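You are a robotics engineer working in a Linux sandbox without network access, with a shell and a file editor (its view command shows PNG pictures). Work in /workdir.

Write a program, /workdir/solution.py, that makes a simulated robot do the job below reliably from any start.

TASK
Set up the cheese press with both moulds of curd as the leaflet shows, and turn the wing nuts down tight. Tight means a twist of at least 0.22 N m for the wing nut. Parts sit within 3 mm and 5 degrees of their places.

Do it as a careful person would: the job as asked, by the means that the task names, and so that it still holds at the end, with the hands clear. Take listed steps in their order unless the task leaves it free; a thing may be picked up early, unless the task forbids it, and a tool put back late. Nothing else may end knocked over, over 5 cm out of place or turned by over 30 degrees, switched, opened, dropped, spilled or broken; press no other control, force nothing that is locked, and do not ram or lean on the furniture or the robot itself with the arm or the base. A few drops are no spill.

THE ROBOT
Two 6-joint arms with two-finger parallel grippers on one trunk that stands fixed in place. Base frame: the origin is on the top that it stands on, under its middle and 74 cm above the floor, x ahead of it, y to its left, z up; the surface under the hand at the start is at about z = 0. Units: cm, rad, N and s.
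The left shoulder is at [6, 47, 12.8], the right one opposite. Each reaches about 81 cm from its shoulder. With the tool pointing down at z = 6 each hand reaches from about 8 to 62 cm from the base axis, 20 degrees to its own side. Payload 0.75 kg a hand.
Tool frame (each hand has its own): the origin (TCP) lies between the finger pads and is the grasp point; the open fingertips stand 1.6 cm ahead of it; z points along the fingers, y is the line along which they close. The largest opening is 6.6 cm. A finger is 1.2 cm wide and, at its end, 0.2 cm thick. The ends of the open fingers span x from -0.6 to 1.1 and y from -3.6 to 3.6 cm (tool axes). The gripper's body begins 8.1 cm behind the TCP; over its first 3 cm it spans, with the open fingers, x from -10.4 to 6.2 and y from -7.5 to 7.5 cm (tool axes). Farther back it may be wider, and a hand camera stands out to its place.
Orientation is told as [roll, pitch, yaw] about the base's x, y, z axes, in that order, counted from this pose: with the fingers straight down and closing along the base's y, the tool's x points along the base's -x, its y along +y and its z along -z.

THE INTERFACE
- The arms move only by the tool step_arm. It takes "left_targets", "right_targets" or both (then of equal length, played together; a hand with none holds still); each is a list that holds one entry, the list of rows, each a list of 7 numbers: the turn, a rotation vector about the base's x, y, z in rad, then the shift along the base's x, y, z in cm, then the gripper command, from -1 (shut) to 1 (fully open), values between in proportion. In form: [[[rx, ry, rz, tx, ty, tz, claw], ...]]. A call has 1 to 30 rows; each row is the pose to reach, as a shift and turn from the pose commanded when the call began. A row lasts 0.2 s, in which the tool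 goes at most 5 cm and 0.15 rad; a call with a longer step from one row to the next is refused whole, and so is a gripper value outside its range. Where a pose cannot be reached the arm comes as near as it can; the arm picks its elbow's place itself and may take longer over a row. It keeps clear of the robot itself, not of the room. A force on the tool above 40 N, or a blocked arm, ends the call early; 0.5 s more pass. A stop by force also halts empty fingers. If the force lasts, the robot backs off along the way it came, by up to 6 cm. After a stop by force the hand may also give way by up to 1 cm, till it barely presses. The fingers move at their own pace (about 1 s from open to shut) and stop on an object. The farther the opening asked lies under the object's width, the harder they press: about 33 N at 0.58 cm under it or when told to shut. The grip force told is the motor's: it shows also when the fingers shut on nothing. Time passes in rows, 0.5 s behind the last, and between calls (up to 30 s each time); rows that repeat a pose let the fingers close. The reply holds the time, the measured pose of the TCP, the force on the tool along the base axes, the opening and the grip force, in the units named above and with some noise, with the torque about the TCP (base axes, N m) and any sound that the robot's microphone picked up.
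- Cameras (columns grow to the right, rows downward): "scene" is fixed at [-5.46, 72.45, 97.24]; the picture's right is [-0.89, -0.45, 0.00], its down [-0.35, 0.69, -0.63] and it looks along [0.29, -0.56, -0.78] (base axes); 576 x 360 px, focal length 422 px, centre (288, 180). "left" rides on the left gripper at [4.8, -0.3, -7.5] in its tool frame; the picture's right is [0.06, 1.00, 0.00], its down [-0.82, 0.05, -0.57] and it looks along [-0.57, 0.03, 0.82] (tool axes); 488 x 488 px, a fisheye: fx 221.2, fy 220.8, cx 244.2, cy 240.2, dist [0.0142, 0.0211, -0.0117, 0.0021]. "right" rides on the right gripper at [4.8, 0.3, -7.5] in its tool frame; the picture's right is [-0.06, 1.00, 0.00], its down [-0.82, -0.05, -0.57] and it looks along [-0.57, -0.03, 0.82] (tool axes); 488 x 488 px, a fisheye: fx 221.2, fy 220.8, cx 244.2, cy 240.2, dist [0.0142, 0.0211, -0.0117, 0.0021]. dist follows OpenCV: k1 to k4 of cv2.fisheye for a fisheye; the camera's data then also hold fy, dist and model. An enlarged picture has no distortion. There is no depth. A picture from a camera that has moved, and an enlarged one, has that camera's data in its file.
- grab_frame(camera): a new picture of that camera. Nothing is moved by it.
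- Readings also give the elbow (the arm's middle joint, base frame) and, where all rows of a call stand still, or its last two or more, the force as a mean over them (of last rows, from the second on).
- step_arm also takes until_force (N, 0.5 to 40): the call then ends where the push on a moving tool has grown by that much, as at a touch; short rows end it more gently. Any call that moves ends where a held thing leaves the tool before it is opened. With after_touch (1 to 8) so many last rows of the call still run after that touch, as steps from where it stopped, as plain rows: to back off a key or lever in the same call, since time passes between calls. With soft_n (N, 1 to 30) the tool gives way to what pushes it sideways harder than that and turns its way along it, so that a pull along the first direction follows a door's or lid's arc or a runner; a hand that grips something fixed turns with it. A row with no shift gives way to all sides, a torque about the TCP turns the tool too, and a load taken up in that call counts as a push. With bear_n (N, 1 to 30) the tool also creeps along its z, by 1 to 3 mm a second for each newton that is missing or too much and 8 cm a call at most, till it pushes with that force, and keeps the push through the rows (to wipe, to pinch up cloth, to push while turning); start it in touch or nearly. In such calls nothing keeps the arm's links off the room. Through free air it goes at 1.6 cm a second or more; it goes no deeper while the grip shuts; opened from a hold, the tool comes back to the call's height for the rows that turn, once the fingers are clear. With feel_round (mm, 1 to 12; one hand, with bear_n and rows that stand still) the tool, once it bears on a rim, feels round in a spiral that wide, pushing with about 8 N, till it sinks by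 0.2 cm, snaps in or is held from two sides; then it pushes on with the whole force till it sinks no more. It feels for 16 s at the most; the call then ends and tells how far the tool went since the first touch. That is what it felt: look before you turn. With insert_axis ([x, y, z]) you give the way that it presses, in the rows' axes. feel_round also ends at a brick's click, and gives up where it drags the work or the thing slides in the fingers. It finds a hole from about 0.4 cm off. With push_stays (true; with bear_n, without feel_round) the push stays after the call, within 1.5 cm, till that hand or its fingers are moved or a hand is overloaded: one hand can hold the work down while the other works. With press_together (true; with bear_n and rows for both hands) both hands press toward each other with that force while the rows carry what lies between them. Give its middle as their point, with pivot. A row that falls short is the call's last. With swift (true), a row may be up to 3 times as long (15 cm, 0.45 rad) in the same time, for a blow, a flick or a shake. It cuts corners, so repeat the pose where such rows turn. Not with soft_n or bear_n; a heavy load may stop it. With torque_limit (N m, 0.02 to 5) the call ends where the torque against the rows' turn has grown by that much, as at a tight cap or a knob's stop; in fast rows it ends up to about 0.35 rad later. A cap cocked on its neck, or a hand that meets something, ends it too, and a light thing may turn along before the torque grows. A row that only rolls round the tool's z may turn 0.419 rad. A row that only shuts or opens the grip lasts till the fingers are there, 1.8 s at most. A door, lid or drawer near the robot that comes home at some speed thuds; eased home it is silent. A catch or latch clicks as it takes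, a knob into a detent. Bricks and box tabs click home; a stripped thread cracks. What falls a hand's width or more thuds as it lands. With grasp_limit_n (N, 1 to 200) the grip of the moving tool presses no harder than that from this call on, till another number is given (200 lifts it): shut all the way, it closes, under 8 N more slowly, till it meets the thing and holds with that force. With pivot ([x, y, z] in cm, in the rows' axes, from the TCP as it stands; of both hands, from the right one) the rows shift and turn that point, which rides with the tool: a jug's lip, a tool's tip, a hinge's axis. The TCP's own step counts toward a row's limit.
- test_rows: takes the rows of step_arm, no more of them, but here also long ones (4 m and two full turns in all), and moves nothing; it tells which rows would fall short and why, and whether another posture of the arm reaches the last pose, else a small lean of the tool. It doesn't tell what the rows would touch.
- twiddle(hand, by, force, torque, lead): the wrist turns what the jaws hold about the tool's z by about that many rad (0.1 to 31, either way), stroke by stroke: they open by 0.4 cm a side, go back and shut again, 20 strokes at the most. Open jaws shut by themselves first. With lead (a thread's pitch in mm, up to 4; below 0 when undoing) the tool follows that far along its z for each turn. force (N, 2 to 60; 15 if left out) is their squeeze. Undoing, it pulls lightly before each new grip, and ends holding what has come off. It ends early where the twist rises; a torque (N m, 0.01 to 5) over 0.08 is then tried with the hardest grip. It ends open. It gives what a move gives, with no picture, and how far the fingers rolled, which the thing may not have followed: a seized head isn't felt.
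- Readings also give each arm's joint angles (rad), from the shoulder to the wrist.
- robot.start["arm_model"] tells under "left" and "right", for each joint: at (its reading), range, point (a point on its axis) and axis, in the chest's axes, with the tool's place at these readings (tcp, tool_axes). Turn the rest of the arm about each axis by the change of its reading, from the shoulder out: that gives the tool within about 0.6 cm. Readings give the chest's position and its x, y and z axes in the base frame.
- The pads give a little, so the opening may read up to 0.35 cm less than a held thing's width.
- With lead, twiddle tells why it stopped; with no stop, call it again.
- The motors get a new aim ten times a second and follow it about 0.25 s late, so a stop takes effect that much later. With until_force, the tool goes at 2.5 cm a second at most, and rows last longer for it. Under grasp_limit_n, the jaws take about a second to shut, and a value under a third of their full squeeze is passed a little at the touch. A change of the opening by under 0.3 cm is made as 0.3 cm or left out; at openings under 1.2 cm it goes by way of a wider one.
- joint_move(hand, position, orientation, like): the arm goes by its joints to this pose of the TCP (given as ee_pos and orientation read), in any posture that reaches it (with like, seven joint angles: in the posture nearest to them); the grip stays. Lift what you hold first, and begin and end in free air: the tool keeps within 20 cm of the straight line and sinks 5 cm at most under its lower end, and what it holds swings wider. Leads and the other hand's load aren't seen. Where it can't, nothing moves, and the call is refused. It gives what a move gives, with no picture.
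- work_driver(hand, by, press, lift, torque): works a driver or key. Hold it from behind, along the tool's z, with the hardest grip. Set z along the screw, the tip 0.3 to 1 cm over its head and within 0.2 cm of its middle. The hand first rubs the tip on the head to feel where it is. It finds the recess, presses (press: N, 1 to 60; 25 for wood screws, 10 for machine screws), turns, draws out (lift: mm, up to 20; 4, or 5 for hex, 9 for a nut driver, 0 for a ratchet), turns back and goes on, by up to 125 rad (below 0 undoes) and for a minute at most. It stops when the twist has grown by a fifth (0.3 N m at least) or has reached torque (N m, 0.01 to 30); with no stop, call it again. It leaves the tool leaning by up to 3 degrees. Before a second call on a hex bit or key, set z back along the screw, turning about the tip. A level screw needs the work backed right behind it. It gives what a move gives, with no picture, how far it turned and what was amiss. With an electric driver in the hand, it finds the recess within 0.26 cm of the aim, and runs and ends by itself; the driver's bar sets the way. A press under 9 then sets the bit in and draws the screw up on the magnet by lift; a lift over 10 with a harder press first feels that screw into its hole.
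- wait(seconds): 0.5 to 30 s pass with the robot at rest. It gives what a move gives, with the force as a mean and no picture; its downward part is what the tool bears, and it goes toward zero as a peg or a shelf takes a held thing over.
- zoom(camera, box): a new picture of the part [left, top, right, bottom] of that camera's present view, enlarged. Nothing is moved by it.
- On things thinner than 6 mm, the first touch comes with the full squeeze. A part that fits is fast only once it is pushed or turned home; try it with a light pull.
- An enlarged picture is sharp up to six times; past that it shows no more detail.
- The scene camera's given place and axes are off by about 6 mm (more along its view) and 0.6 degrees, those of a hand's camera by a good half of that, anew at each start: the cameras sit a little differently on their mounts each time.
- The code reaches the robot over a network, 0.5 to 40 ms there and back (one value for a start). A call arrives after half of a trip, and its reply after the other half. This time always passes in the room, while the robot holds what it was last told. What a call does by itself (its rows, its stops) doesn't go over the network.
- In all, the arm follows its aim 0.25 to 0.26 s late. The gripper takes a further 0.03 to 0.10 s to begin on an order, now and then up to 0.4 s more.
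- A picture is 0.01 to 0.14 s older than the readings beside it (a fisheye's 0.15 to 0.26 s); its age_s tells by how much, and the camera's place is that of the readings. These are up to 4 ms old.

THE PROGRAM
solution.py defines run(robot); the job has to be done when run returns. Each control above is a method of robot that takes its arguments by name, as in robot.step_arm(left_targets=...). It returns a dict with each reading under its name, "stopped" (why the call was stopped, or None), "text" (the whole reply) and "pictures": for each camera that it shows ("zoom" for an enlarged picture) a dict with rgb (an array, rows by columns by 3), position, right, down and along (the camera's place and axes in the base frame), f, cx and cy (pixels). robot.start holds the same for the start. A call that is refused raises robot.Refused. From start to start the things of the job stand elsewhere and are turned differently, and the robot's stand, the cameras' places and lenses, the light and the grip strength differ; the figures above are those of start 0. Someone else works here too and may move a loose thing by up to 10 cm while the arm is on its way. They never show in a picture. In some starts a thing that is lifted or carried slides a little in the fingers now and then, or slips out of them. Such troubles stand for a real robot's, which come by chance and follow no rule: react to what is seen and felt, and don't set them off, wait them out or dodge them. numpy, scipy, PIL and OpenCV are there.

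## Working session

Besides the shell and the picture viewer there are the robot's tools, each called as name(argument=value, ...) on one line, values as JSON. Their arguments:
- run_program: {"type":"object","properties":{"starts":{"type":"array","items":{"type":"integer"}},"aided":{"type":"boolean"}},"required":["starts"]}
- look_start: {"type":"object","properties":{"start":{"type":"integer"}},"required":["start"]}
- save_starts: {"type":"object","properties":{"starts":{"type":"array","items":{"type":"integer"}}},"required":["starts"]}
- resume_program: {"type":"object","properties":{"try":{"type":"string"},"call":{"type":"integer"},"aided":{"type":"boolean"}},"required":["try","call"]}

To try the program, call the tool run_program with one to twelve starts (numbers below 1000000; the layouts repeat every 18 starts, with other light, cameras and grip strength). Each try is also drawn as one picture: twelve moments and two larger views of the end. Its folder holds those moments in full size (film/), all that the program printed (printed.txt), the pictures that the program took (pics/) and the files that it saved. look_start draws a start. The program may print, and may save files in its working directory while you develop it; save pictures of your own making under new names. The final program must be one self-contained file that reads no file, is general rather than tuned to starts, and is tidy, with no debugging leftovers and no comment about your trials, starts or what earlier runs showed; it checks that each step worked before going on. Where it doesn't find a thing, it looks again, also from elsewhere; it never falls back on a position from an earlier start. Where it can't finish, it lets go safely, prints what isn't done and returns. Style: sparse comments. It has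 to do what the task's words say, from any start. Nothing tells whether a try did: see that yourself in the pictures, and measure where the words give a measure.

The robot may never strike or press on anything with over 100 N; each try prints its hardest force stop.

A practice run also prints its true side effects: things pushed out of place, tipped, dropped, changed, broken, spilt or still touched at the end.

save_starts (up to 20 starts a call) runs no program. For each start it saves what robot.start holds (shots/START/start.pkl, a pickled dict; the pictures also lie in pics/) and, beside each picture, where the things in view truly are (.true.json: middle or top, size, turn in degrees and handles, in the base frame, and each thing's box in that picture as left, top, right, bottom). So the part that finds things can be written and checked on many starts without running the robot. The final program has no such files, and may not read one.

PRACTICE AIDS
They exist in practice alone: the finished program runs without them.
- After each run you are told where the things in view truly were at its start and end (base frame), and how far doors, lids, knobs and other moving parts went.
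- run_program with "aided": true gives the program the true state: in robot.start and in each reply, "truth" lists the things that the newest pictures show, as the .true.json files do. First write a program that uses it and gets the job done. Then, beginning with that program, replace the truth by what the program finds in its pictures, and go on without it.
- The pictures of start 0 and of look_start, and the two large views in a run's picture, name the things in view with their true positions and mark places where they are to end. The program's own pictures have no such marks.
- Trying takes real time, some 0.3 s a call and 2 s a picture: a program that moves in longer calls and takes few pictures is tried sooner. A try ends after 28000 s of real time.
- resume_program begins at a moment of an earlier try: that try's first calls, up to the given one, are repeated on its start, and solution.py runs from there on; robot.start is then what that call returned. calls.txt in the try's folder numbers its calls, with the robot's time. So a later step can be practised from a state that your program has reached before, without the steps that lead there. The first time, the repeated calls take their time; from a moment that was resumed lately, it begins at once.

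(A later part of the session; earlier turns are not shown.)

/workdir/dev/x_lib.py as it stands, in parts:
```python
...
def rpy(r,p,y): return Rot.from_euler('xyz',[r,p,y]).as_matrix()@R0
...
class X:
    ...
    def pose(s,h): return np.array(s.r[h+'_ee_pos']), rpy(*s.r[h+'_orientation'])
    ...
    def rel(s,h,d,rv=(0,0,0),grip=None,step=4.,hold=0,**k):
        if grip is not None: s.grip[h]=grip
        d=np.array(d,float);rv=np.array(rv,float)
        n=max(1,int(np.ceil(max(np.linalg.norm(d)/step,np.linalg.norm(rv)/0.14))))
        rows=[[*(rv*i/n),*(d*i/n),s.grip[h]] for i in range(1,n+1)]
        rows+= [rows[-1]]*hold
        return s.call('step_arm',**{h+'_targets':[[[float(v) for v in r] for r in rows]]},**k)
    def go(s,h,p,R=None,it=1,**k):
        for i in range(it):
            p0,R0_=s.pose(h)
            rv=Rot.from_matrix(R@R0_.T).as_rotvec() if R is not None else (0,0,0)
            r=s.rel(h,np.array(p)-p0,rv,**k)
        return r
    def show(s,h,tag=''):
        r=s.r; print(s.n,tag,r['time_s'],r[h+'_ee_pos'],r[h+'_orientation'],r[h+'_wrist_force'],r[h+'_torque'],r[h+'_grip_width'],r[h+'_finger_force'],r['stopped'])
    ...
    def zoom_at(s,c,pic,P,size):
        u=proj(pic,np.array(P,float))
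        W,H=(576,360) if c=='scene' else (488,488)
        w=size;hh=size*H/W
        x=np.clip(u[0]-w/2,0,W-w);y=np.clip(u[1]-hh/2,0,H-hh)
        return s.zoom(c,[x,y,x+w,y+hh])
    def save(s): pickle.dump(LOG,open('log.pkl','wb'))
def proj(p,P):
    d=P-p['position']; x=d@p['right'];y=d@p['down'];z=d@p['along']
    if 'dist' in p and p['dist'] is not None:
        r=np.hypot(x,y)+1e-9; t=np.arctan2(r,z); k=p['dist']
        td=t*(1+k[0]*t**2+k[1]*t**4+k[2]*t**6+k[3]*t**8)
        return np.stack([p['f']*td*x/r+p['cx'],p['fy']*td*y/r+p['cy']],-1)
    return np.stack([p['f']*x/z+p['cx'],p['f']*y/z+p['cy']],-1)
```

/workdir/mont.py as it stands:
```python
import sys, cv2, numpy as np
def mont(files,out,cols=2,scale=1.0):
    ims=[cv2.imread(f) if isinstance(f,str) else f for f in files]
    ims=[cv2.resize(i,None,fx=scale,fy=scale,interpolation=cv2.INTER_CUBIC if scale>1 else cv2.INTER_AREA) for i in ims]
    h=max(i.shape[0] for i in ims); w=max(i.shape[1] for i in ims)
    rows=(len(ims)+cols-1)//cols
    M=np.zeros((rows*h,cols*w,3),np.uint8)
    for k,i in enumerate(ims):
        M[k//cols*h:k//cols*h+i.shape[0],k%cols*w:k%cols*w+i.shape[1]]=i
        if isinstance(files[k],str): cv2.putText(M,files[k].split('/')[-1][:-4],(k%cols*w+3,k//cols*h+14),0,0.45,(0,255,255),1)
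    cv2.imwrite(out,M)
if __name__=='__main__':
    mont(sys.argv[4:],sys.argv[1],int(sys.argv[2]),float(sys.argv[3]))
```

run_program(starts=[7])

```text
start 7: the program ran to its end; ended at 64 s after 100 calls; force stops 0; side effects: none; picture: runs/003_start7/film.png
truly, at the start (base frame, cm): whey pan middle [12.8, 19.7, 1.2], turned -97.0 degrees; press bar middle [40.4, -33.0, 1.0], turned -90.0 degrees; cheese mould middle [31.5, 15.5, 2.6], turned -113.0 degrees; follower middle [29.7, 33.1, 2.0], turned -93.0 degrees; press spring middle [15.1, -26.5, 1.5], turned -66.0 degrees; spring collar middle [21.2, -35.6, 0.5], turned -96.0 degrees; cheese mould middle [26.4, 24.8, 2.6], turned -71.0 degrees; follower middle [21.9, 38.0, 2.0], turned -72.0 degrees; press spring middle [24.0, -23.4, 1.5], turned -84.0 degrees; spring collar middle [32.2, -24.4, 0.5], turned -123.0 degrees; wing nut middle [7.2, -32.6, 1.3], turned -87.0 degrees; wing nut middle [34.0, -46.6, 1.3], turned -94.0 degrees; leaflet middle [49.0, 13.3, 13.3], turned -94.0 degrees; water jug middle [63.0, -55.0, 10.5], turned -75.0 degrees
truly, at the end (base frame, cm): whey pan middle [12.8, 19.7, 1.2], turned -97.0 degrees; press bar middle [40.4, -33.0, 1.0], turned -90.0 degrees; cheese mould middle [31.5, 15.5, 2.6], turned -113.0 degrees; follower middle [29.7, 33.1, 2.0], turned -93.0 degrees; press spring middle [15.1, -26.5, 1.5], turned -66.0 degrees; spring collar middle [21.2, -35.6, 0.5], turned -96.0 degrees; cheese mould middle [26.4, 24.8, 2.6], turned -71.0 degrees; follower middle [21.9, 38.0, 2.0], turned -72.0 degrees; press spring middle [24.0, -23.4, 1.5], turned -84.0 degrees; spring collar middle [32.2, -24.4, 0.5], turned -123.0 degrees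; wing nut middle [7.2, -32.6, 1.3], turned -87.0 degrees; wing nut middle [34.0, -46.6, 1.3], turned -94.0 degrees; leaflet middle [49.0, 13.3, 13.3], turned -94.0 degrees; water jug middle [63.0, -55.0, 10.5], turned -75.0 degrees
73] [0.005, 0.014, 1.215] [1.3, 2.0, -1.5] [0.02, 0.01, -0.07] 6.61 0.1 None
62 [0, 0, 0.1] 36.0 [24.59, -7.98, 19.77] [0.007, 0.017, 1.214] [0.3, 0.5, -1.2] [0.06, -0.02, -0.02] 6.61 0.1 None
63 [0, 0, -0.1] 36.7 [24.6, -7.98, 19.79] [0.007, 0.017, 1.214] [0.3, 1.1, 0.2] [-0.02, 0.04, -0.02] 6.61 0.0 None
64 [0, 0, -0.1] 37.5 [24.62, -7.94, 19.8] [0.007, 0.014, 1.215] [0.4, 1.3, 0.1] [0.0, 0.05, -0.02] 6.61 0.1 None
65 [0, 0, -0.1] 38.2 [24.64, -7.91, 19.81] [0.005, 0.012, 1.215] [-0.5, 1.5, -0.6] [-0.01, 0.02, -0.02] 6.61 0.1 None
66 [0, 0, -0.1] 38.9 [24.68, -7.85, 19.77] [0.005, 0.009, 1.214] [1.2, 3.1, 1.4] [0.0, 0.04, -0.04] 6.61 0.1 None
67 [0, 0, -0.1] 39.6 [24.67, -7.86, 19.66] [0.005, 0.009, 1.214] [0.8, 3.8, 1.9] [-0.04, -0.01, 0.0] 6.61 0.1 None
68 [0, 0, -0.1] 40.3 [24.7, -7.82, 19.65] [0.005, 0.005, 1.215] [0.8, 2.9, 0.7] [-0.06, 0.07, -0.02] 6.61 0.0 None
69 [0, 0, -0.1] 41.0 [24.72, -7.78, 19.64] [0.005, 0.004, 1.215] [0.6, 3.0, 1.9] [-0.07, 0.01, -0.04] 6.61 0.0 None
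70 [0, 0, -0.1] 41.7 [24.73, -7.74, 19.64] [0.005, 0.0, 1.215] [1.6, 1.7, 1.6] [-0.05, 0.04, 0.0] 6.61 0.1 None
time_s: 41.7
left_ee_pos: [34.4, 33.08, 28.54]
left_orientation: [0.003, 0.017, 0.0]
left_wrist_force: [0.1, -0.1, -0.6]
left_torque: [0.01, -0.01, 0.01]
left_grip_width: 6.61
left_finger_force: 0.0
left_joint angles: [0.452, -0.117, 0.0, 1.513, 0.005, 1.763, 0.454]
left_elbow: [8.2, 45.9, 43.29]
right_ee_pos: [24.73, -7.74, 19.64]
right_orientation: [0.005, 0.0, 1.215]
right_wrist_force: [1.6, 1.7, 1.6]
right_torque: [-0.05, 0.04, 0.0]
right_grip_width: 6.61
right_finger_force: 0.1
right_joint angles: [1.124, 0.262, 0.0, 1.328, 0.005, 1.552, -0.093]
right_elbow: [11.91, -34.79, 40.18]
right joints allow a turn about the tool's z of: [3.142, -2.967]
chest position: [0.01, 0.0, 12.79]
chest axes: [[1.0, 0.0, 0.0], [0.0, 1.0, 0.0], [0.0, 0.0, 1.0]]
73  45.7 [25.35, -23.5, 6.8] [-0.005, 0.002, 0.283] [-0.2, -12.3, 7.3] [1.5, 0.06, 0.03] 6.61 0.1 None
79  50.1 [32.84, -24.19, 6.71] [-0.005, 0.009, 0.297] [-1.3, -1.5, 0.3] [-0.02, -0.03, 0.08] 6.61 0.0 None
85  55.2 [34.67, -46.88, 6.67] [-0.004, 0.012, 0.0] [-1.6, -0.7, 0.7] [0.03, 0.0, 0.04] 6.61 0.0 None
91  60.3 [40.76, -22.95, 6.69] [-0.002, 0.005, 0.005] [-1.6, -0.7, 0.8] [-0.02, -0.02, -0.03] 6.61 0.1 None
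95  63.0 [40.85, -22.86, 15.32] [-0.014, 0.027, 0.005] [0.9, 0.7, -0.4] [-0.01, 0.03, 0.0] 0.0 17.7 None
98  64.1 [40.83, -22.87, 15.35] [-0.014, 0.027, 0.005] [0.3, -0.7, -1.4] [-0.01, -0.05, 0.02] 2.3 0.0 None
```

```bash
cd /workdir; d=$(ls -d runs/* | tail -1); echo $d; cat $d/printed.txt; ls $d $d/pics | grep -v json | tr '\n' ' '
```

```text
runs/003_start7
time_s: 0.0
left_ee_pos: [34.4, 33.1, 28.51]
left_orientation: [0.005, 0.017, 0.0]
left_wrist_force: [-0.1, 0.2, 0.8]
left_torque: [-0.04, -0.02, 0.02]
left_grip_width: 6.61
left_finger_force: 0.1
left_joint angles: [0.454, -0.117, 0.0, 1.513, 0.003, 1.763, 0.454]
left_elbow: [8.2, 45.9, 43.29]
right_ee_pos: [30.04, -46.92, 32.42]
right_orientation: [-0.002, 0.018, 0.005]
right_wrist_force: [0.2, 0.0, -0.1]
right_torque: [0.0, 0.02, -0.03]
right_grip_width: 6.61
right_finger_force: 0.1
right_joint angles: [0.003, -0.332, 0.0, 1.588, -0.002, 1.902, -0.003]
right_elbow: [1.81, -46.97, 43.08]
chest position: [0.01, 0.0, 12.79]
chest axes: [[1.0, 0.0, 0.0], [0.0, 1.0, 0.0], [0.0, 0.0, 1.0]]
taken
10 [27, -20, 22] 2.3 [26.95, -20.58, 21.21] [0.005, 0.009, 0.991] [-2.5, -2.2, -1.6] [-0.06, 0.01, -0.04] 6.61 0.1 None
11  3.1 [27.04, -19.94, 22.13] [0.004, 0.0, 1.002] [-0.3, -3.2, -1.8] [0.05, 0.01, -0.03] 6.61 0.0 None
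15 [25, -16, 17.5] 4.8 [25.14, -15.69, 18.33] [-0.005, -0.019, 1.565] [-0.1, 1.2, 1.7] [-0.01, 0.0, -0.04] 6.61 0.0 None
16  5.5 [25.01, -15.87, 17.47] [0.003, -0.002, 1.574] [-0.1, 0.5, 1.7] [0.0, 0.03, -0.04] 6.61 0.1 None
20 [25, -16, 17.5] 8.5 [24.94, -16.12, 17.19] [-0.019, 0.0, 0.012] [0.6, 0.1, 0.2] [0.0, 0.04, 0.08] 6.61 0.1 None
21  9.3 [24.77, -15.93, 17.17] [-0.009, 0.009, 0.005] [0.8, 1.6, -0.7] [-0.03, 0.01, 0.0] 6.61 0.0 None
25 [25, -8, 20] 11.8 [25.08, -8.14, 20.11] [0.021, 0.009, 1.178] [-1.6, -3.9, -1.0] [0.03, -0.02, -0.06] 6.61 0.1 None
26  12.5 [25.16, -7.97, 20.11] [0.007, 0.0, 1.204] [-0.6, 0.3, 0.5] [0.0, 0.05, -0.05] 6.61 0.1 None
1.50 times; it has an f, cx and cy of its own
30 [0.1, 0, 0] 13.2 [25.18, -7.94, 20.11] [0.005, -0.002, 1.206] [-0.2, -1.0, 0.7] [-0.03, 0.01, -0.06] 6.61 0.0 None
31 [0.1, 0, 0] 13.9 [25.17, -7.96, 20.09] [0.006, 0.0, 1.21] [-2.4, -2.8, -0.6] [0.03, 0.02, -0.02] 6.61 0.1 None
32 [0.1, 0, 0] 14.6 [25.17, -7.95, 20.08] [0.006, 0.002, 1.21] [-2.2, -3.4, -1.2] [0.01, 0.0, -0.03] 6.61 0.0 None
33 [0.1, 0, 0] 15.4 [25.16, -7.94, 20.07] [0.005, 0.002, 1.213] [-1.4, -3.3, -0.5] [0.06, -0.02, -0.04] 6.61 0.1 None
34 [0.1, 0, 0] 16.1 [25.17, -7.92, 20.03] [0.005, 0.002, 1.215] [-2.7, -3.7, -1.8] [0.01, 0.02, -0.05] 6.61 0.0 None
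35 [-0.1, 0, 0] 16.8 [25.18, -7.9, 20.03] [0.005, 0.002, 1.215] [-0.9, -1.7, 0.0] [0.01, 0.03, -0.04] 6.61 0.2 None
36 [-0.1, 0, 0] 17.5 [25.19, -7.89, 20.03] [0.005, 0.002, 1.215] [-0.1, -0.5, -0.7] [-0.01, 0.06, 0.0] 6.61 0.0 None
37 [-0.1, 0, 0] 18.2 [25.19, -7.89, 20.03] [0.005, 0.0, 1.215] [0.0, -0.1, -0.4] [-0.05, 0.0, -0.01] 6.61 0.0 None
38 [-0.1, 0, 0] 18.9 [25.22, -7.9, 20.0] [0.005, 0.0, 1.215] [-0.4, 0.0, -0.6] [-0.01, 0.0, 0.0] 6.61 0.0 None
39 [-0.1, 0, 0] 19.6 [25.24, -7.87, 19.99] [0.005, -0.002, 1.215] [0.0, 1.8, 1.2] [-0.06, 0.05, 0.07] 6.61 0.0 None
40 [-0.1, 0, 0] 20.4 [25.16, -7.8, 20.0] [0.005, -0.002, 1.215] [0.5, 1.9, 0.9] [0.01, -0.03, 0.07] 6.61 0.0 None
41 [-0.1, 0, 0] 21.1 [25.05, -7.77, 19.89] [0.005, -0.002, 1.215] [1.2, 2.0, 0.7] [-0.01, 0.0, 0.05] 6.61 0.1 None
42 [-0.1, 0, 0] 21.8 [24.93, -7.73, 19.83] [0.005, 0.0, 1.215] [1.2, 2.4, 1.1] [0.06, -0.01, 0.07] 6.61 0.2 None
43 [0, 0.1, 0] 22.5 [24.89, -7.74, 19.83] [0.005, 0.002, 1.214] [0.1, -0.3, -0.1] [0.02, 0.0, 0.03] 6.61 0.1 None
44 [0, 0.1, 0] 23.2 [24.87, -7.78, 19.84] [0.005, 0.004, 1.214] [0.8, -1.0, -1.0] [0.05, 0.0, 0.03] 6.61 0.1 None
45 [0, 0.1, 0] 23.9 [24.85, -7.76, 19.85] [0.005, 0.004, 1.214] [-0.5, -2.6, -1.3] [-0.01, 0.0, 0.06] 6.61 0.1 None
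46 [0, 0.1, 0] 24.6 [24.84, -7.68, 19.88] [0.005, 0.002, 1.214] [-0.4, -2.9, -1.7] [0.01, -0.02, 0.01] 6.61 0.1 None
47 [0, 0.1, 0] 25.3 [24.87, -7.58, 19.94] [0.005, 0.002, 1.214] [-1.6, -4.5, -0.7] [0.06, -0.02, 0.0] 6.61 0.1 None
48 [0, 0.1, 0] 26.1 [24.84, -7.5, 19.9] [0.005, 0.002, 1.214] [-1.5, -3.9, -1.5] [0.02, 0.06, 0.06] 6.61 0.0 None
49 [0, -0.1, 0] 26.8 [24.84, -7.46, 19.91] [0.005, 0.002, 1.214] [-0.4, -1.7, 0.5] [-0.04, 0.05, -0.01] 6.61 0.1 None
50 [0, -0.1, 0] 27.5 [24.84, -7.45, 19.91] [0.005, 0.0, 1.214] [-0.6, 0.2, -0.3] [-0.04, 0.03, 0.0] 6.61 0.0 None
51 [0, -0.1, 0] 28.2 [24.86, -7.43, 19.85] [0.005, 0.0, 1.214] [1.5, 3.5, 0.7] [-0.03, 0.01, -0.01] 6.61 0.1 None
52 [0, -0.1, 0] 28.9 [24.85, -7.46, 19.8] [0.005, 0.002, 1.214] [1.4, 2.9, 0.9] [0.04, 0.01, -0.02] 6.61 0.2 None
53 [0, -0.1, 0] 29.6 [24.79, -7.57, 19.69] [0.005, 0.005, 1.215] [2.3, 3.8, 1.1] [-0.02, -0.01, -0.05] 6.61 0.1 None
54 [0, -0.1, 0] 30.3 [24.79, -7.58, 19.68] [0.005, 0.005, 1.215] [1.3, 3.0, 0.9] [0.04, 0.01, -0.01] 6.61 0.0 None
55 [0, -0.1, 0] 31.0 [24.74, -7.65, 19.57] [0.005, 0.009, 1.215] [1.5, 4.3, 1.1] [-0.06, 0.04, -0.02] 6.61 0.1 None
56 [0, -0.1, 0] 31.8 [24.72, -7.74, 19.61] [0.005, 0.009, 1.215] [1.2, 4.0, 0.7] [-0.03, 0.04, -0.01] 6.61 0.1 None
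57 [0, 0, 0.1] 32.5 [24.69, -7.79, 19.63] [0.005, 0.009, 1.215] [1.3, 3.8, 1.2] [-0.04, 0.04, -0.04] 6.61 0.1 None
58 [0, 0, 0.1] 33.2 [24.68, -7.82, 19.61] [0.005, 0.011, 1.215] [1.1, 1.0, -0.2] [0.03, -0.01, -0.04] 6.61 0.1 None
59 [0, 0, 0.1] 33.9 [24.66, -7.87, 19.62] [0.007, 0.014, 1.215] [0.4, 1.5, -0.5] [0.06, 0.0, -0.02] 6.61 0.1 None
60 [0, 0, 0.1] 34.6 [24.65, -7.86, 19.71] [0.005, 0.012, 1.215] [1.9, 2.8, 0.3] [0.01, -0.01, 0.01] 6.61 0.0 None
61 [0, 0, 0.1] 35.3 [24.64, -7.9, 19.73] [0.005, 0.014, 1.215] [1.3, 2.0, -1.5] [0.02, 0.01, -0.07] 6.61 0.1 None
62 [0, 0, 0.1] 36.0 [24.59, -7.98, 19.77] [0.007, 0.017, 1.214] [0.3, 0.5, -1.2] [0.06, -0.02, -0.02] 6.61 0.1 None
63 [0, 0, -0.1] 36.7 [24.6, -7.98, 19.79] [0.007, 0.017, 1.214] [0.3, 1.1, 0.2] [-0.02, 0.04, -0.02] 6.61 0.0 None
64 [0, 0, -0.1] 37.5 [24.62, -7.94, 19.8] [0.007, 0.014, 1.215] [0.4, 1.3, 0.1] [0.0, 0.05, -0.02] 6.61 0.1 None
65 [0, 0, -0.1] 38.2 [24.64, -7.91, 19.81] [0.005, 0.012, 1.215] [-0.5, 1.5, -0.6] [-0.01, 0.02, -0.02] 6.61 0.1 None
66 [0, 0, -0.1] 38.9 [24.68, -7.85, 19.77] [0.005, 0.009, 1.214] [1.2, 3.1, 1.4] [0.0, 0.04, -0.04] 6.61 0.1 None
67 [0, 0, -0.1] 39.6 [24.67, -7.86, 19.66] [0.005, 0.009, 1.214] [0.8, 3.8, 1.9] [-0.04, -0.01, 0.0] 6.61 0.1 None
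68 [0, 0, -0.1] 40.3 [24.7, -7.82, 19.65] [0.005, 0.005, 1.215] [0.8, 2.9, 0.7] [-0.06, 0.07, -0.02] 6.61 0.0 None
69 [0, 0, -0.1] 41.0 [24.72, -7.78, 19.64] [0.005, 0.004, 1.215] [0.6, 3.0, 1.9] [-0.07, 0.01, -0.04] 6.61 0.0 None
70 [0, 0, -0.1] 41.7 [24.73, -7.74, 19.64] [0.005, 0.0, 1.215] [1.6, 1.7, 1.6] [-0.05, 0.04, 0.0] 6.61 0.1 None
time_s: 41.7
left_ee_pos: [34.4, 33.08, 28.54]
left_orientation: [0.003, 0.017, 0.0]
left_wrist_force: [0.1, -0.1, -0.6]
left_torque: [0.01, -0.01, 0.01]
left_grip_width: 6.61
left_finger_force: 0.0
left_joint angles: [0.452, -0.117, 0.0, 1.513, 0.005, 1.763, 0.454]
left_elbow: [8.2, 45.9, 43.29]
right_ee_pos: [24.73, -7.74, 19.64]
right_orientation: [0.005, 0.0, 1.215]
right_wrist_force: [1.6, 1.7, 1.6]
right_torque: [-0.05, 0.04, 0.0]
right_grip_width: 6.61
right_finger_force: 0.1
right_joint angles: [1.124, 0.262, 0.0, 1.328, 0.005, 1.552, -0.093]
right_elbow: [11.91, -34.79, 40.18]
right joints allow a turn about the tool's z of: [3.142, -2.967]
chest position: [0.01, 0.0, 12.79]
chest axes: [[1.0, 0.0, 0.0], [0.0, 1.0, 0.0], [0.0, 0.0, 1.0]]
73  45.7 [25.35, -23.5, 6.8] [-0.005, 0.002, 0.283] [-0.2, -12.3, 7.3] [1.5, 0.06, 0.03] 6.61 0.1 None
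79  50.1 [32.84, -24.19, 6.71] [-0.005, 0.009, 0.297] [-1.3, -1.5, 0.3] [-0.02, -0.03, 0.08] 6.61 0.0 None
85  55.2 [34.67, -46.88, 6.67] [-0.004, 0.012, 0.0] [-1.6, -0.7, 0.7] [0.03, 0.0, 0.04] 6.61 0.0 None
91  60.3 [40.76, -22.95, 6.69] [-0.002, 0.005, 0.005] [-1.6, -0.7, 0.8] [-0.02, -0.02, -0.03] 6.61 0.1 None
95  63.0 [40.85, -22.86, 15.32] [-0.014, 0.027, 0.005] [0.9, 0.7, -0.4] [-0.01, 0.03, 0.0] 0.0 17.7 None
98  64.1 [40.83, -22.87, 15.35] [-0.014, 0.027, 0.005] [0.3, -0.7, -1.4] [-0.01, -0.05, 0.02] 2.3 0.0 None
runs/003_start7: calls.txt film film.png log.pkl pics printed.txt solution.py  runs/003_start7/pics: 000_left.png 000_right.png 000_scene.png 001_zoom.png 002_zoom.png 003_zoom.png 004_zoom.png 005_zoom.png 006_zoom.png 007_zoom.png 008_zoom.png 009_right.png 012_right.png 013_zoom.png 014_zoom.png 018_right.png 019_zoom.png 020_zoom.png 023_right.png 024_zoom.png 025_zoom.png 029_right.png 030_zoom.png 031_zoom.png 082_right.png 083_zoom.png 089_right.png 090_zoom.png 096_right.png 097_zoom.png 103_right.png 104_zoom.png 107_right.png 108_zoom.png 110_right.png 111_zoom.png 
```

```bash
cd /workdir; p=runs/003_start7/pics; python3 mont.py tmp/a.png 3 1 $p/012_right.png $p/013_zoom.png $p/014_zoom.png $p/018_right.png $p/019_zoom.png $p/020_zoom.png $p/029_right.png $p/030_zoom.png $p/031_zoom.png;  python3 mont.py tmp/b.png 4 1 $p/08[2-9]*.png $p/09*.png $p/1*.png
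```

```text
(no output)
```

View /workdir/tmp/a.png

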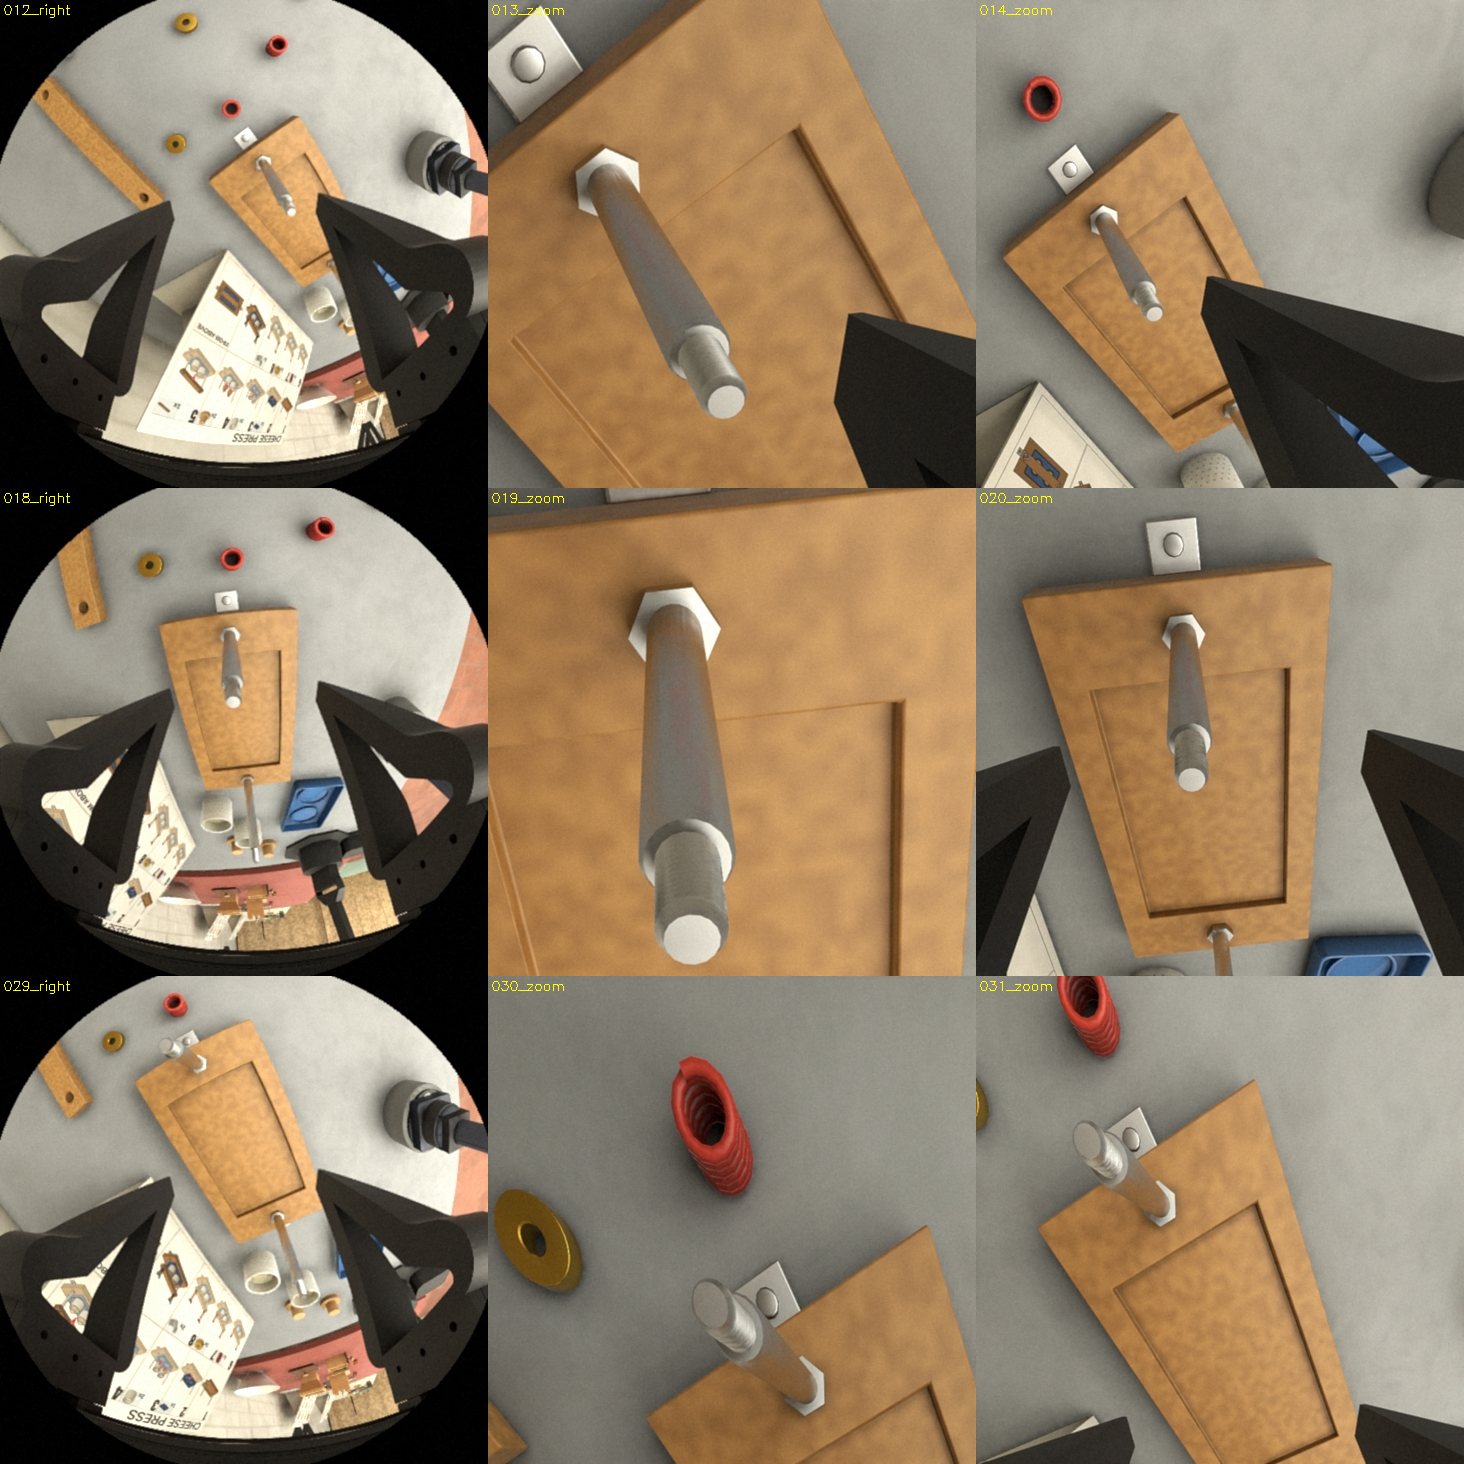

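View /workdir/tmp/b.png

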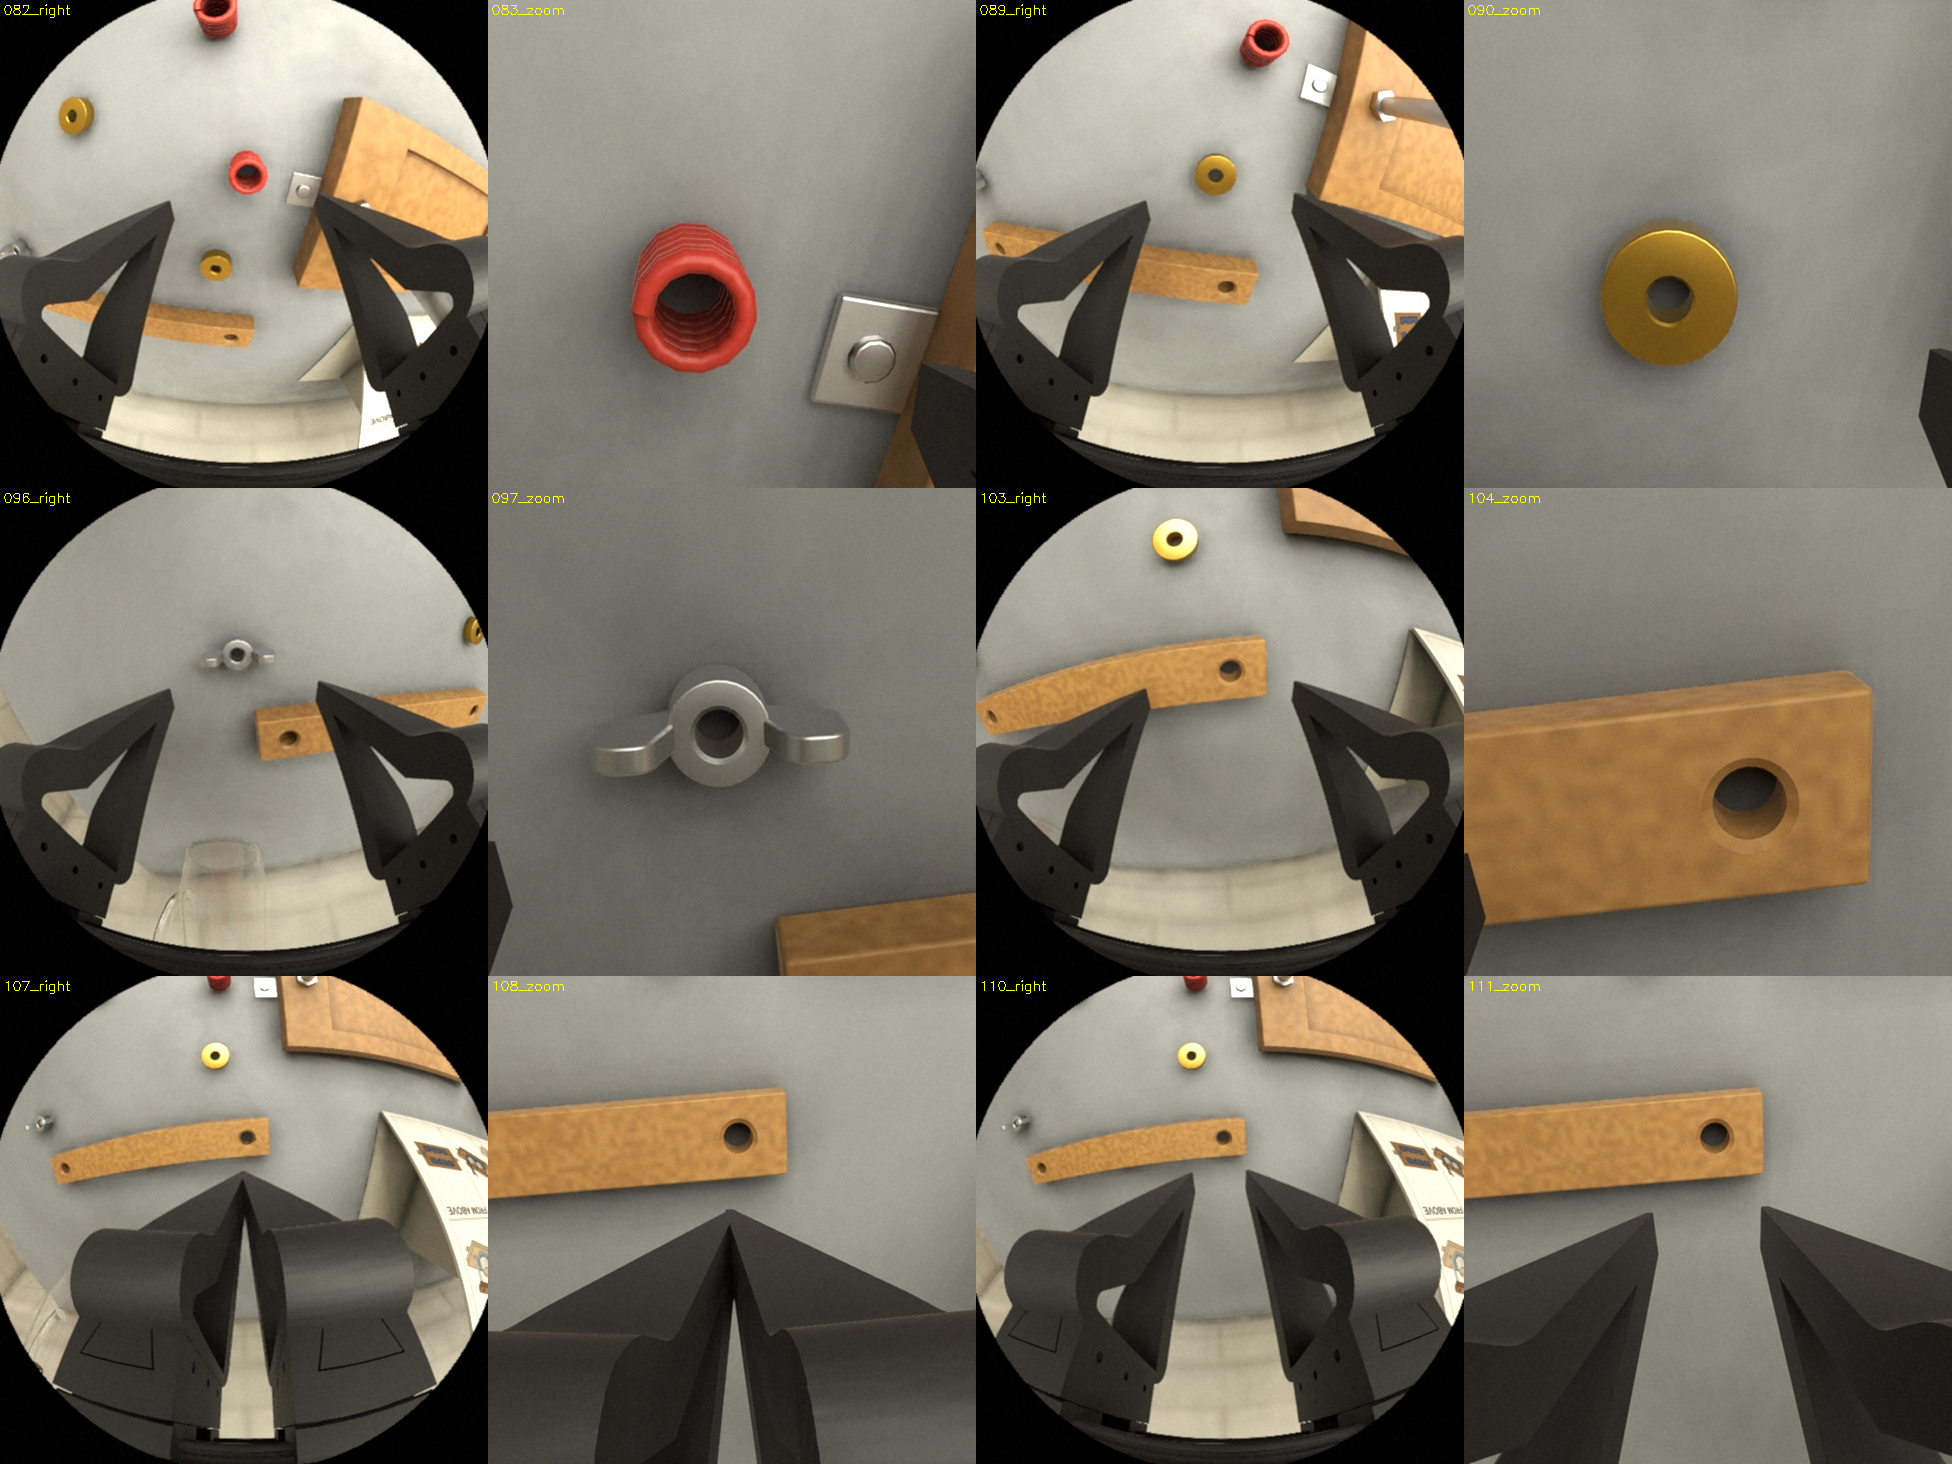

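```bash
cd /workdir; p=runs/003_start7/pics; python3 mont.py tmp/a.png 2 1.2 $p/00[1456]_zoom.png; cat $p/001_zoom.json $p/014_zoom.json $p/012_right.json; python3 - <<'E'
import pickle
L=pickle.load(open('/workdir/runs/003_start7/log.pkl','rb'))
for n,name,k,r in L[8:14]: print(n,name,k if name!='step_arm' else '',list(r.keys()), {c:[a for a in p] for c,p in r['pictures'].items()})
E
```

```text
{"position": [-13.25, -1.28, 114.03], "right": [-0.1396, -0.9902, 0.0], "down": [-0.9574, 0.1349, -0.2553], "along": [0.2528, -0.0356, -0.9669], "f": 1675.6, "cx": 304.6, "cy": 311.1, "age_s": 0.051}{"position": [24.22, -23.79, 29.57], "right": [-0.8077, 0.5895, 0.0025], "down": [0.4833, 0.6598, 0.5754], "along": [0.3376, 0.466, -0.8179], "f": 394.7, "cx": 92.1, "cy": 364.9, "age_s": 0.181}{"position": [24.22, -23.8, 29.56], "right": [-0.8076, 0.5897, 0.003], "down": [0.4837, 0.6596, 0.5753], "along": [0.3373, 0.4661, -0.8179], "f": 221.2, "cx": 244.2, "cy": 240.2, "fy": 220.8, "dist": [0.0142, 0.0211, -0.0117, 0.0021], "model": "fisheye", "age_s": 0.194}9 grab_frame {'camera': 'right'} ['stopped', 'text', 'taken', 'pictures'] {'right': ['position', 'right', 'down', 'along', 'f', 'cx', 'cy', 'fy', 'dist', 'model', 'age_s', 'rgb']}
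10 step_arm  ['stopped', 'text', 'time_s', 'left_ee_pos', 'left_orientation', 'left_wrist_force', 'left_torque', 'left_grip_width', 'left_finger_force', 'left_joint angles', 'left_elbow', 'right_ee_pos', 'right_orientation', 'right_wrist_force', 'right_torque', 'right_grip_width', 'right_finger_force', 'right_joint angles', 'right_elbow', "right joints allow a turn about the tool's z of", 'chest position', 'chest axes', 'pictures'] {}
11 step_arm  ['stopped', 'text', 'time_s', 'left_ee_pos', 'left_orientation', 'left_wrist_force', 'left_torque', 'left_grip_width', 'left_finger_force', 'left_joint angles', 'left_elbow', 'right_ee_pos', 'right_orientation', 'right_wrist_force', 'right_torque', 'right_grip_width', 'right_finger_force', 'right_joint angles', 'right_elbow', "right joints allow a turn about the tool's z of", 'chest position', 'chest axes', 'pictures'] {}
12 grab_frame {'camera': 'right'} ['stopped', 'text', 'taken', 'pictures'] {'right': ['position', 'right', 'down', 'along', 'f', 'cx', 'cy', 'fy', 'dist', 'model', 'age_s', 'rgb']}
13 zoom {'camera': 'right', 'box': [237.12924076918836, 132.11455618879617, 337.12924076918836, 232.11455618879617]} ['stopped', 'text', '4.18 times; it has an f, cx and cy of its own', 'pictures'] {'zoom': ['position', 'right', 'down', 'along', 'f', 'cx', 'cy', 'age_s', 'rgb']}
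14 zoom {'camera': 'right', 'box': [200.12172123137964, 96.61360334336896, 400.12172123137964, 296.61360334336894]} ['stopped', 'text', '1.78 times; it has an f, cx and cy of its own', 'pictures'] {'zoom': ['position', 'right', 'down', 'along', 'f', 'cx', 'cy', 'age_s', 'rgb']}
```

View /workdir/tmp/a.png

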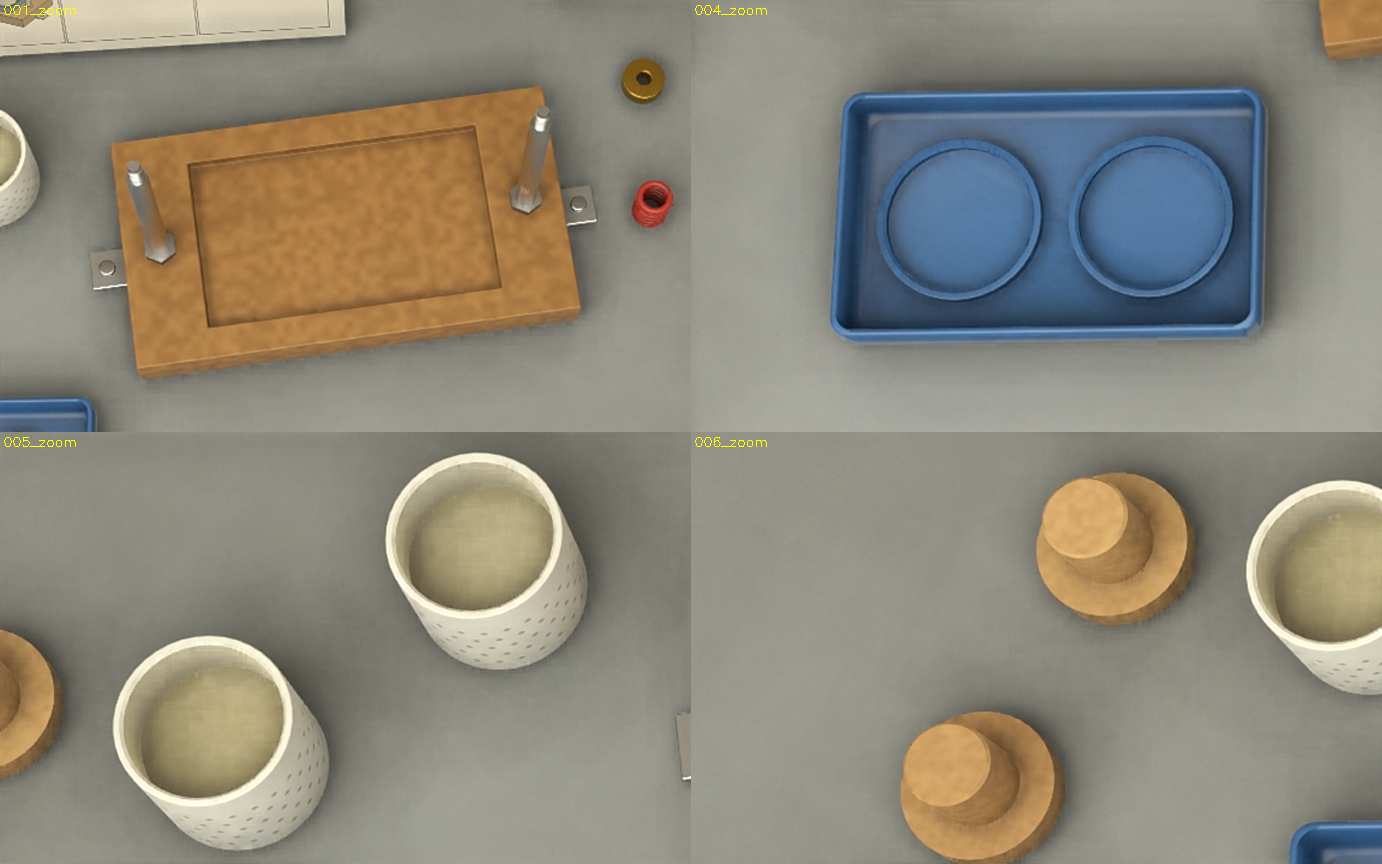

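```bash
cd /workdir; cat > dev/geo1.py <<'E'
import sys; sys.path.insert(0,'/workdir'); sys.path.insert(0,'/workdir/dev')
from x_lib import *
import json
from scipy.optimize import least_squares
def load(f):
    p={k:(np.array(v) if isinstance(v,list) else v) for k,v in json.load(open(f+'.json')).items()}
    p['rgb']=cv2.imread(f+'.png')[:,:,::-1].copy(); return p
D='/workdir/runs/003_start7/pics/'
def pts(g):
    cx,cy,w,l,h,rw,rl,rh,hh=g
    return dict(b1=[w,-l,h],b2=[-w,-l,h],b3=[-w,l,h],b4=[w,l,h],r1=[rw,-rl,h],r2=[-rw,-rl,h],r3=[-rw,rl,h],r4=[rw,rl,h],tR=[0,-11,rh],tL=[0,11,rh],hR=[0,-11,hh],hL=[0,11,hh],f2=[-w,-l,0])
obs={'020_zoom':dict(b1=(47,109),b2=(355,79),b3=(332,450),b4=(161,469),r1=(114,202),r2=(314,180),r3=(311,415),r4=(173,430),tR=(215,291),hR=(208,145),hL=(243,445),f2=(342,72)),
'014_zoom':dict(b1=(27,257),b2=(204,121),b4=(203,452),r1=(87,288),r2=(211,197),r4=(196,417),tR=(178,313),hR=(128,218)),
'031_zoom':dict(b1=(62,252),b2=(279,104),r1=(137,315),r2=(281,226),r3=(362,459),tR=(110,163),hR=(184,230)),
'001_zoom':{k:(v[0]/1.2,v[1]/1.2) for k,v in dict(b4=(111,144),b1=(542,87),b2=(580,307),b3=(138,369),r4=(188,164),r1=(475,126),r2=(501,288),r3=(208,327),tL=(133,166),tR=(543,111)).items()}}
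P={k:load(D+k) for k in obs}
def res(x):
    g=x[:9];M=pts(g);out=[]
    for i,k in enumerate(obs):
        c=x[9+6*i:15+6*i];p=P[k]
        for n,uv in obs[k].items():
            X=np.array(M[n])+[g[0],g[1],0]
            X=Rot.from_rotvec(c[:3]).apply(X-p['position'])+p['position']+c[3:]
            out+=list(proj(p,X)-uv)
        out+=list(c[:3]/(.01 if k=='001_zoom' else .06))+list(c[3:]/.6)
    return np.array(out)
x=np.r_[25,-5.5,7,13,2,5,8.6,14,2.5,np.zeros(24)]
r=least_squares(res,x,loss='soft_l1');print(r.x[:9].round(2),np.std(r.fun));print(np.c_[np.degrees(r.x[9:].reshape(-1,6)[:,:3]),r.x[9:].reshape(-1,6)[:,3:]].round(2))
E
python3 dev/geo1.py
cat > dev/x2.py <<'E'
def run(robot):
    x=X(robot)
    sc=robot.start['pictures']['scene']
    rng=np.random.default_rng(1)
    C=np.array([25,-5.5,2.])
    for h,sg in (('right',-1),('left',1)):
        sh=np.array([6,47.*sg])
        home=x.pose(h)[0]
        for i in range(26):
            while True:
                p=np.array([rng.uniform(12,36),rng.uniform(-8,22)*sg+C[1],rng.uniform(18,28)])
                d=p[:2]-sh
                if np.hypot(np.linalg.norm(d),p[2]+20-12.8)<59 and not (h=='left' and p[0]>28): break
            a=np.arctan2(d[1],d[0])
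            yaw=a+rng.uniform(-1.4,1.4)
            x.go(h,p,rpy(0,0,yaw),hold=2); x.show(h)
            x.pic(h)
        x.go(h,[28,30*sg,30],rpy(0,0,0))
        if h=='right':
            x.go(h,[30,-25,22],rpy(0,0,0))
            for R in (rpy(1.57,0,0),rpy(1.57,0,0)@Rot.from_euler('z',1.57).as_matrix(),rpy(1.57,0,0)@Rot.from_euler('z',-1.57).as_matrix()):
                x.go(h,[36,-15,28],R,it=2); x.show(h); x.zoom_at('scene',sc,[36,-25,28],230)
            x.go(h,[36,-15,28],rpy(1.57,0,0))
            x.go(h,home,rpy(0,0,0))
    h='left'
    for P,z,yaw,sz in (([12.8,19.7,1],12,-1.57,260),([12.8,19.7,1],8,-.3,300),([26.4,24.8,3],12,-.8,180),([21.9,38,2],10,-.4,160)):
        x.go(h,[P[0],P[1],22],rpy(0,0,yaw))
        x.go(h,[P[0]+2*np.cos(yaw),P[1]+2*np.sin(yaw),z],rpy(0,0,yaw),it=2); x.show(h)
        pic=x.pic(h); x.zoom_at(h,pic,P,sz)
        x.rel(h,[0,0,12])
    x.save()
E
cat dev/x_lib.py dev/x2.py > solution.py
```

```text
[25.13 -4.59  7.04 13.14  2.24  5.19  8.7  16.32  2.44] 0.9296905434375349
[[-1.67 -3.38  1.83 -0.   -0.   -0.11]
 [-1.82 -3.24  0.84 -0.04  0.03 -0.31]
 [-1.32 -3.94  1.13 -0.34  0.11 -0.02]
 [-0.33 -0.06 -0.02  0.44 -0.16 -1.89]]
```

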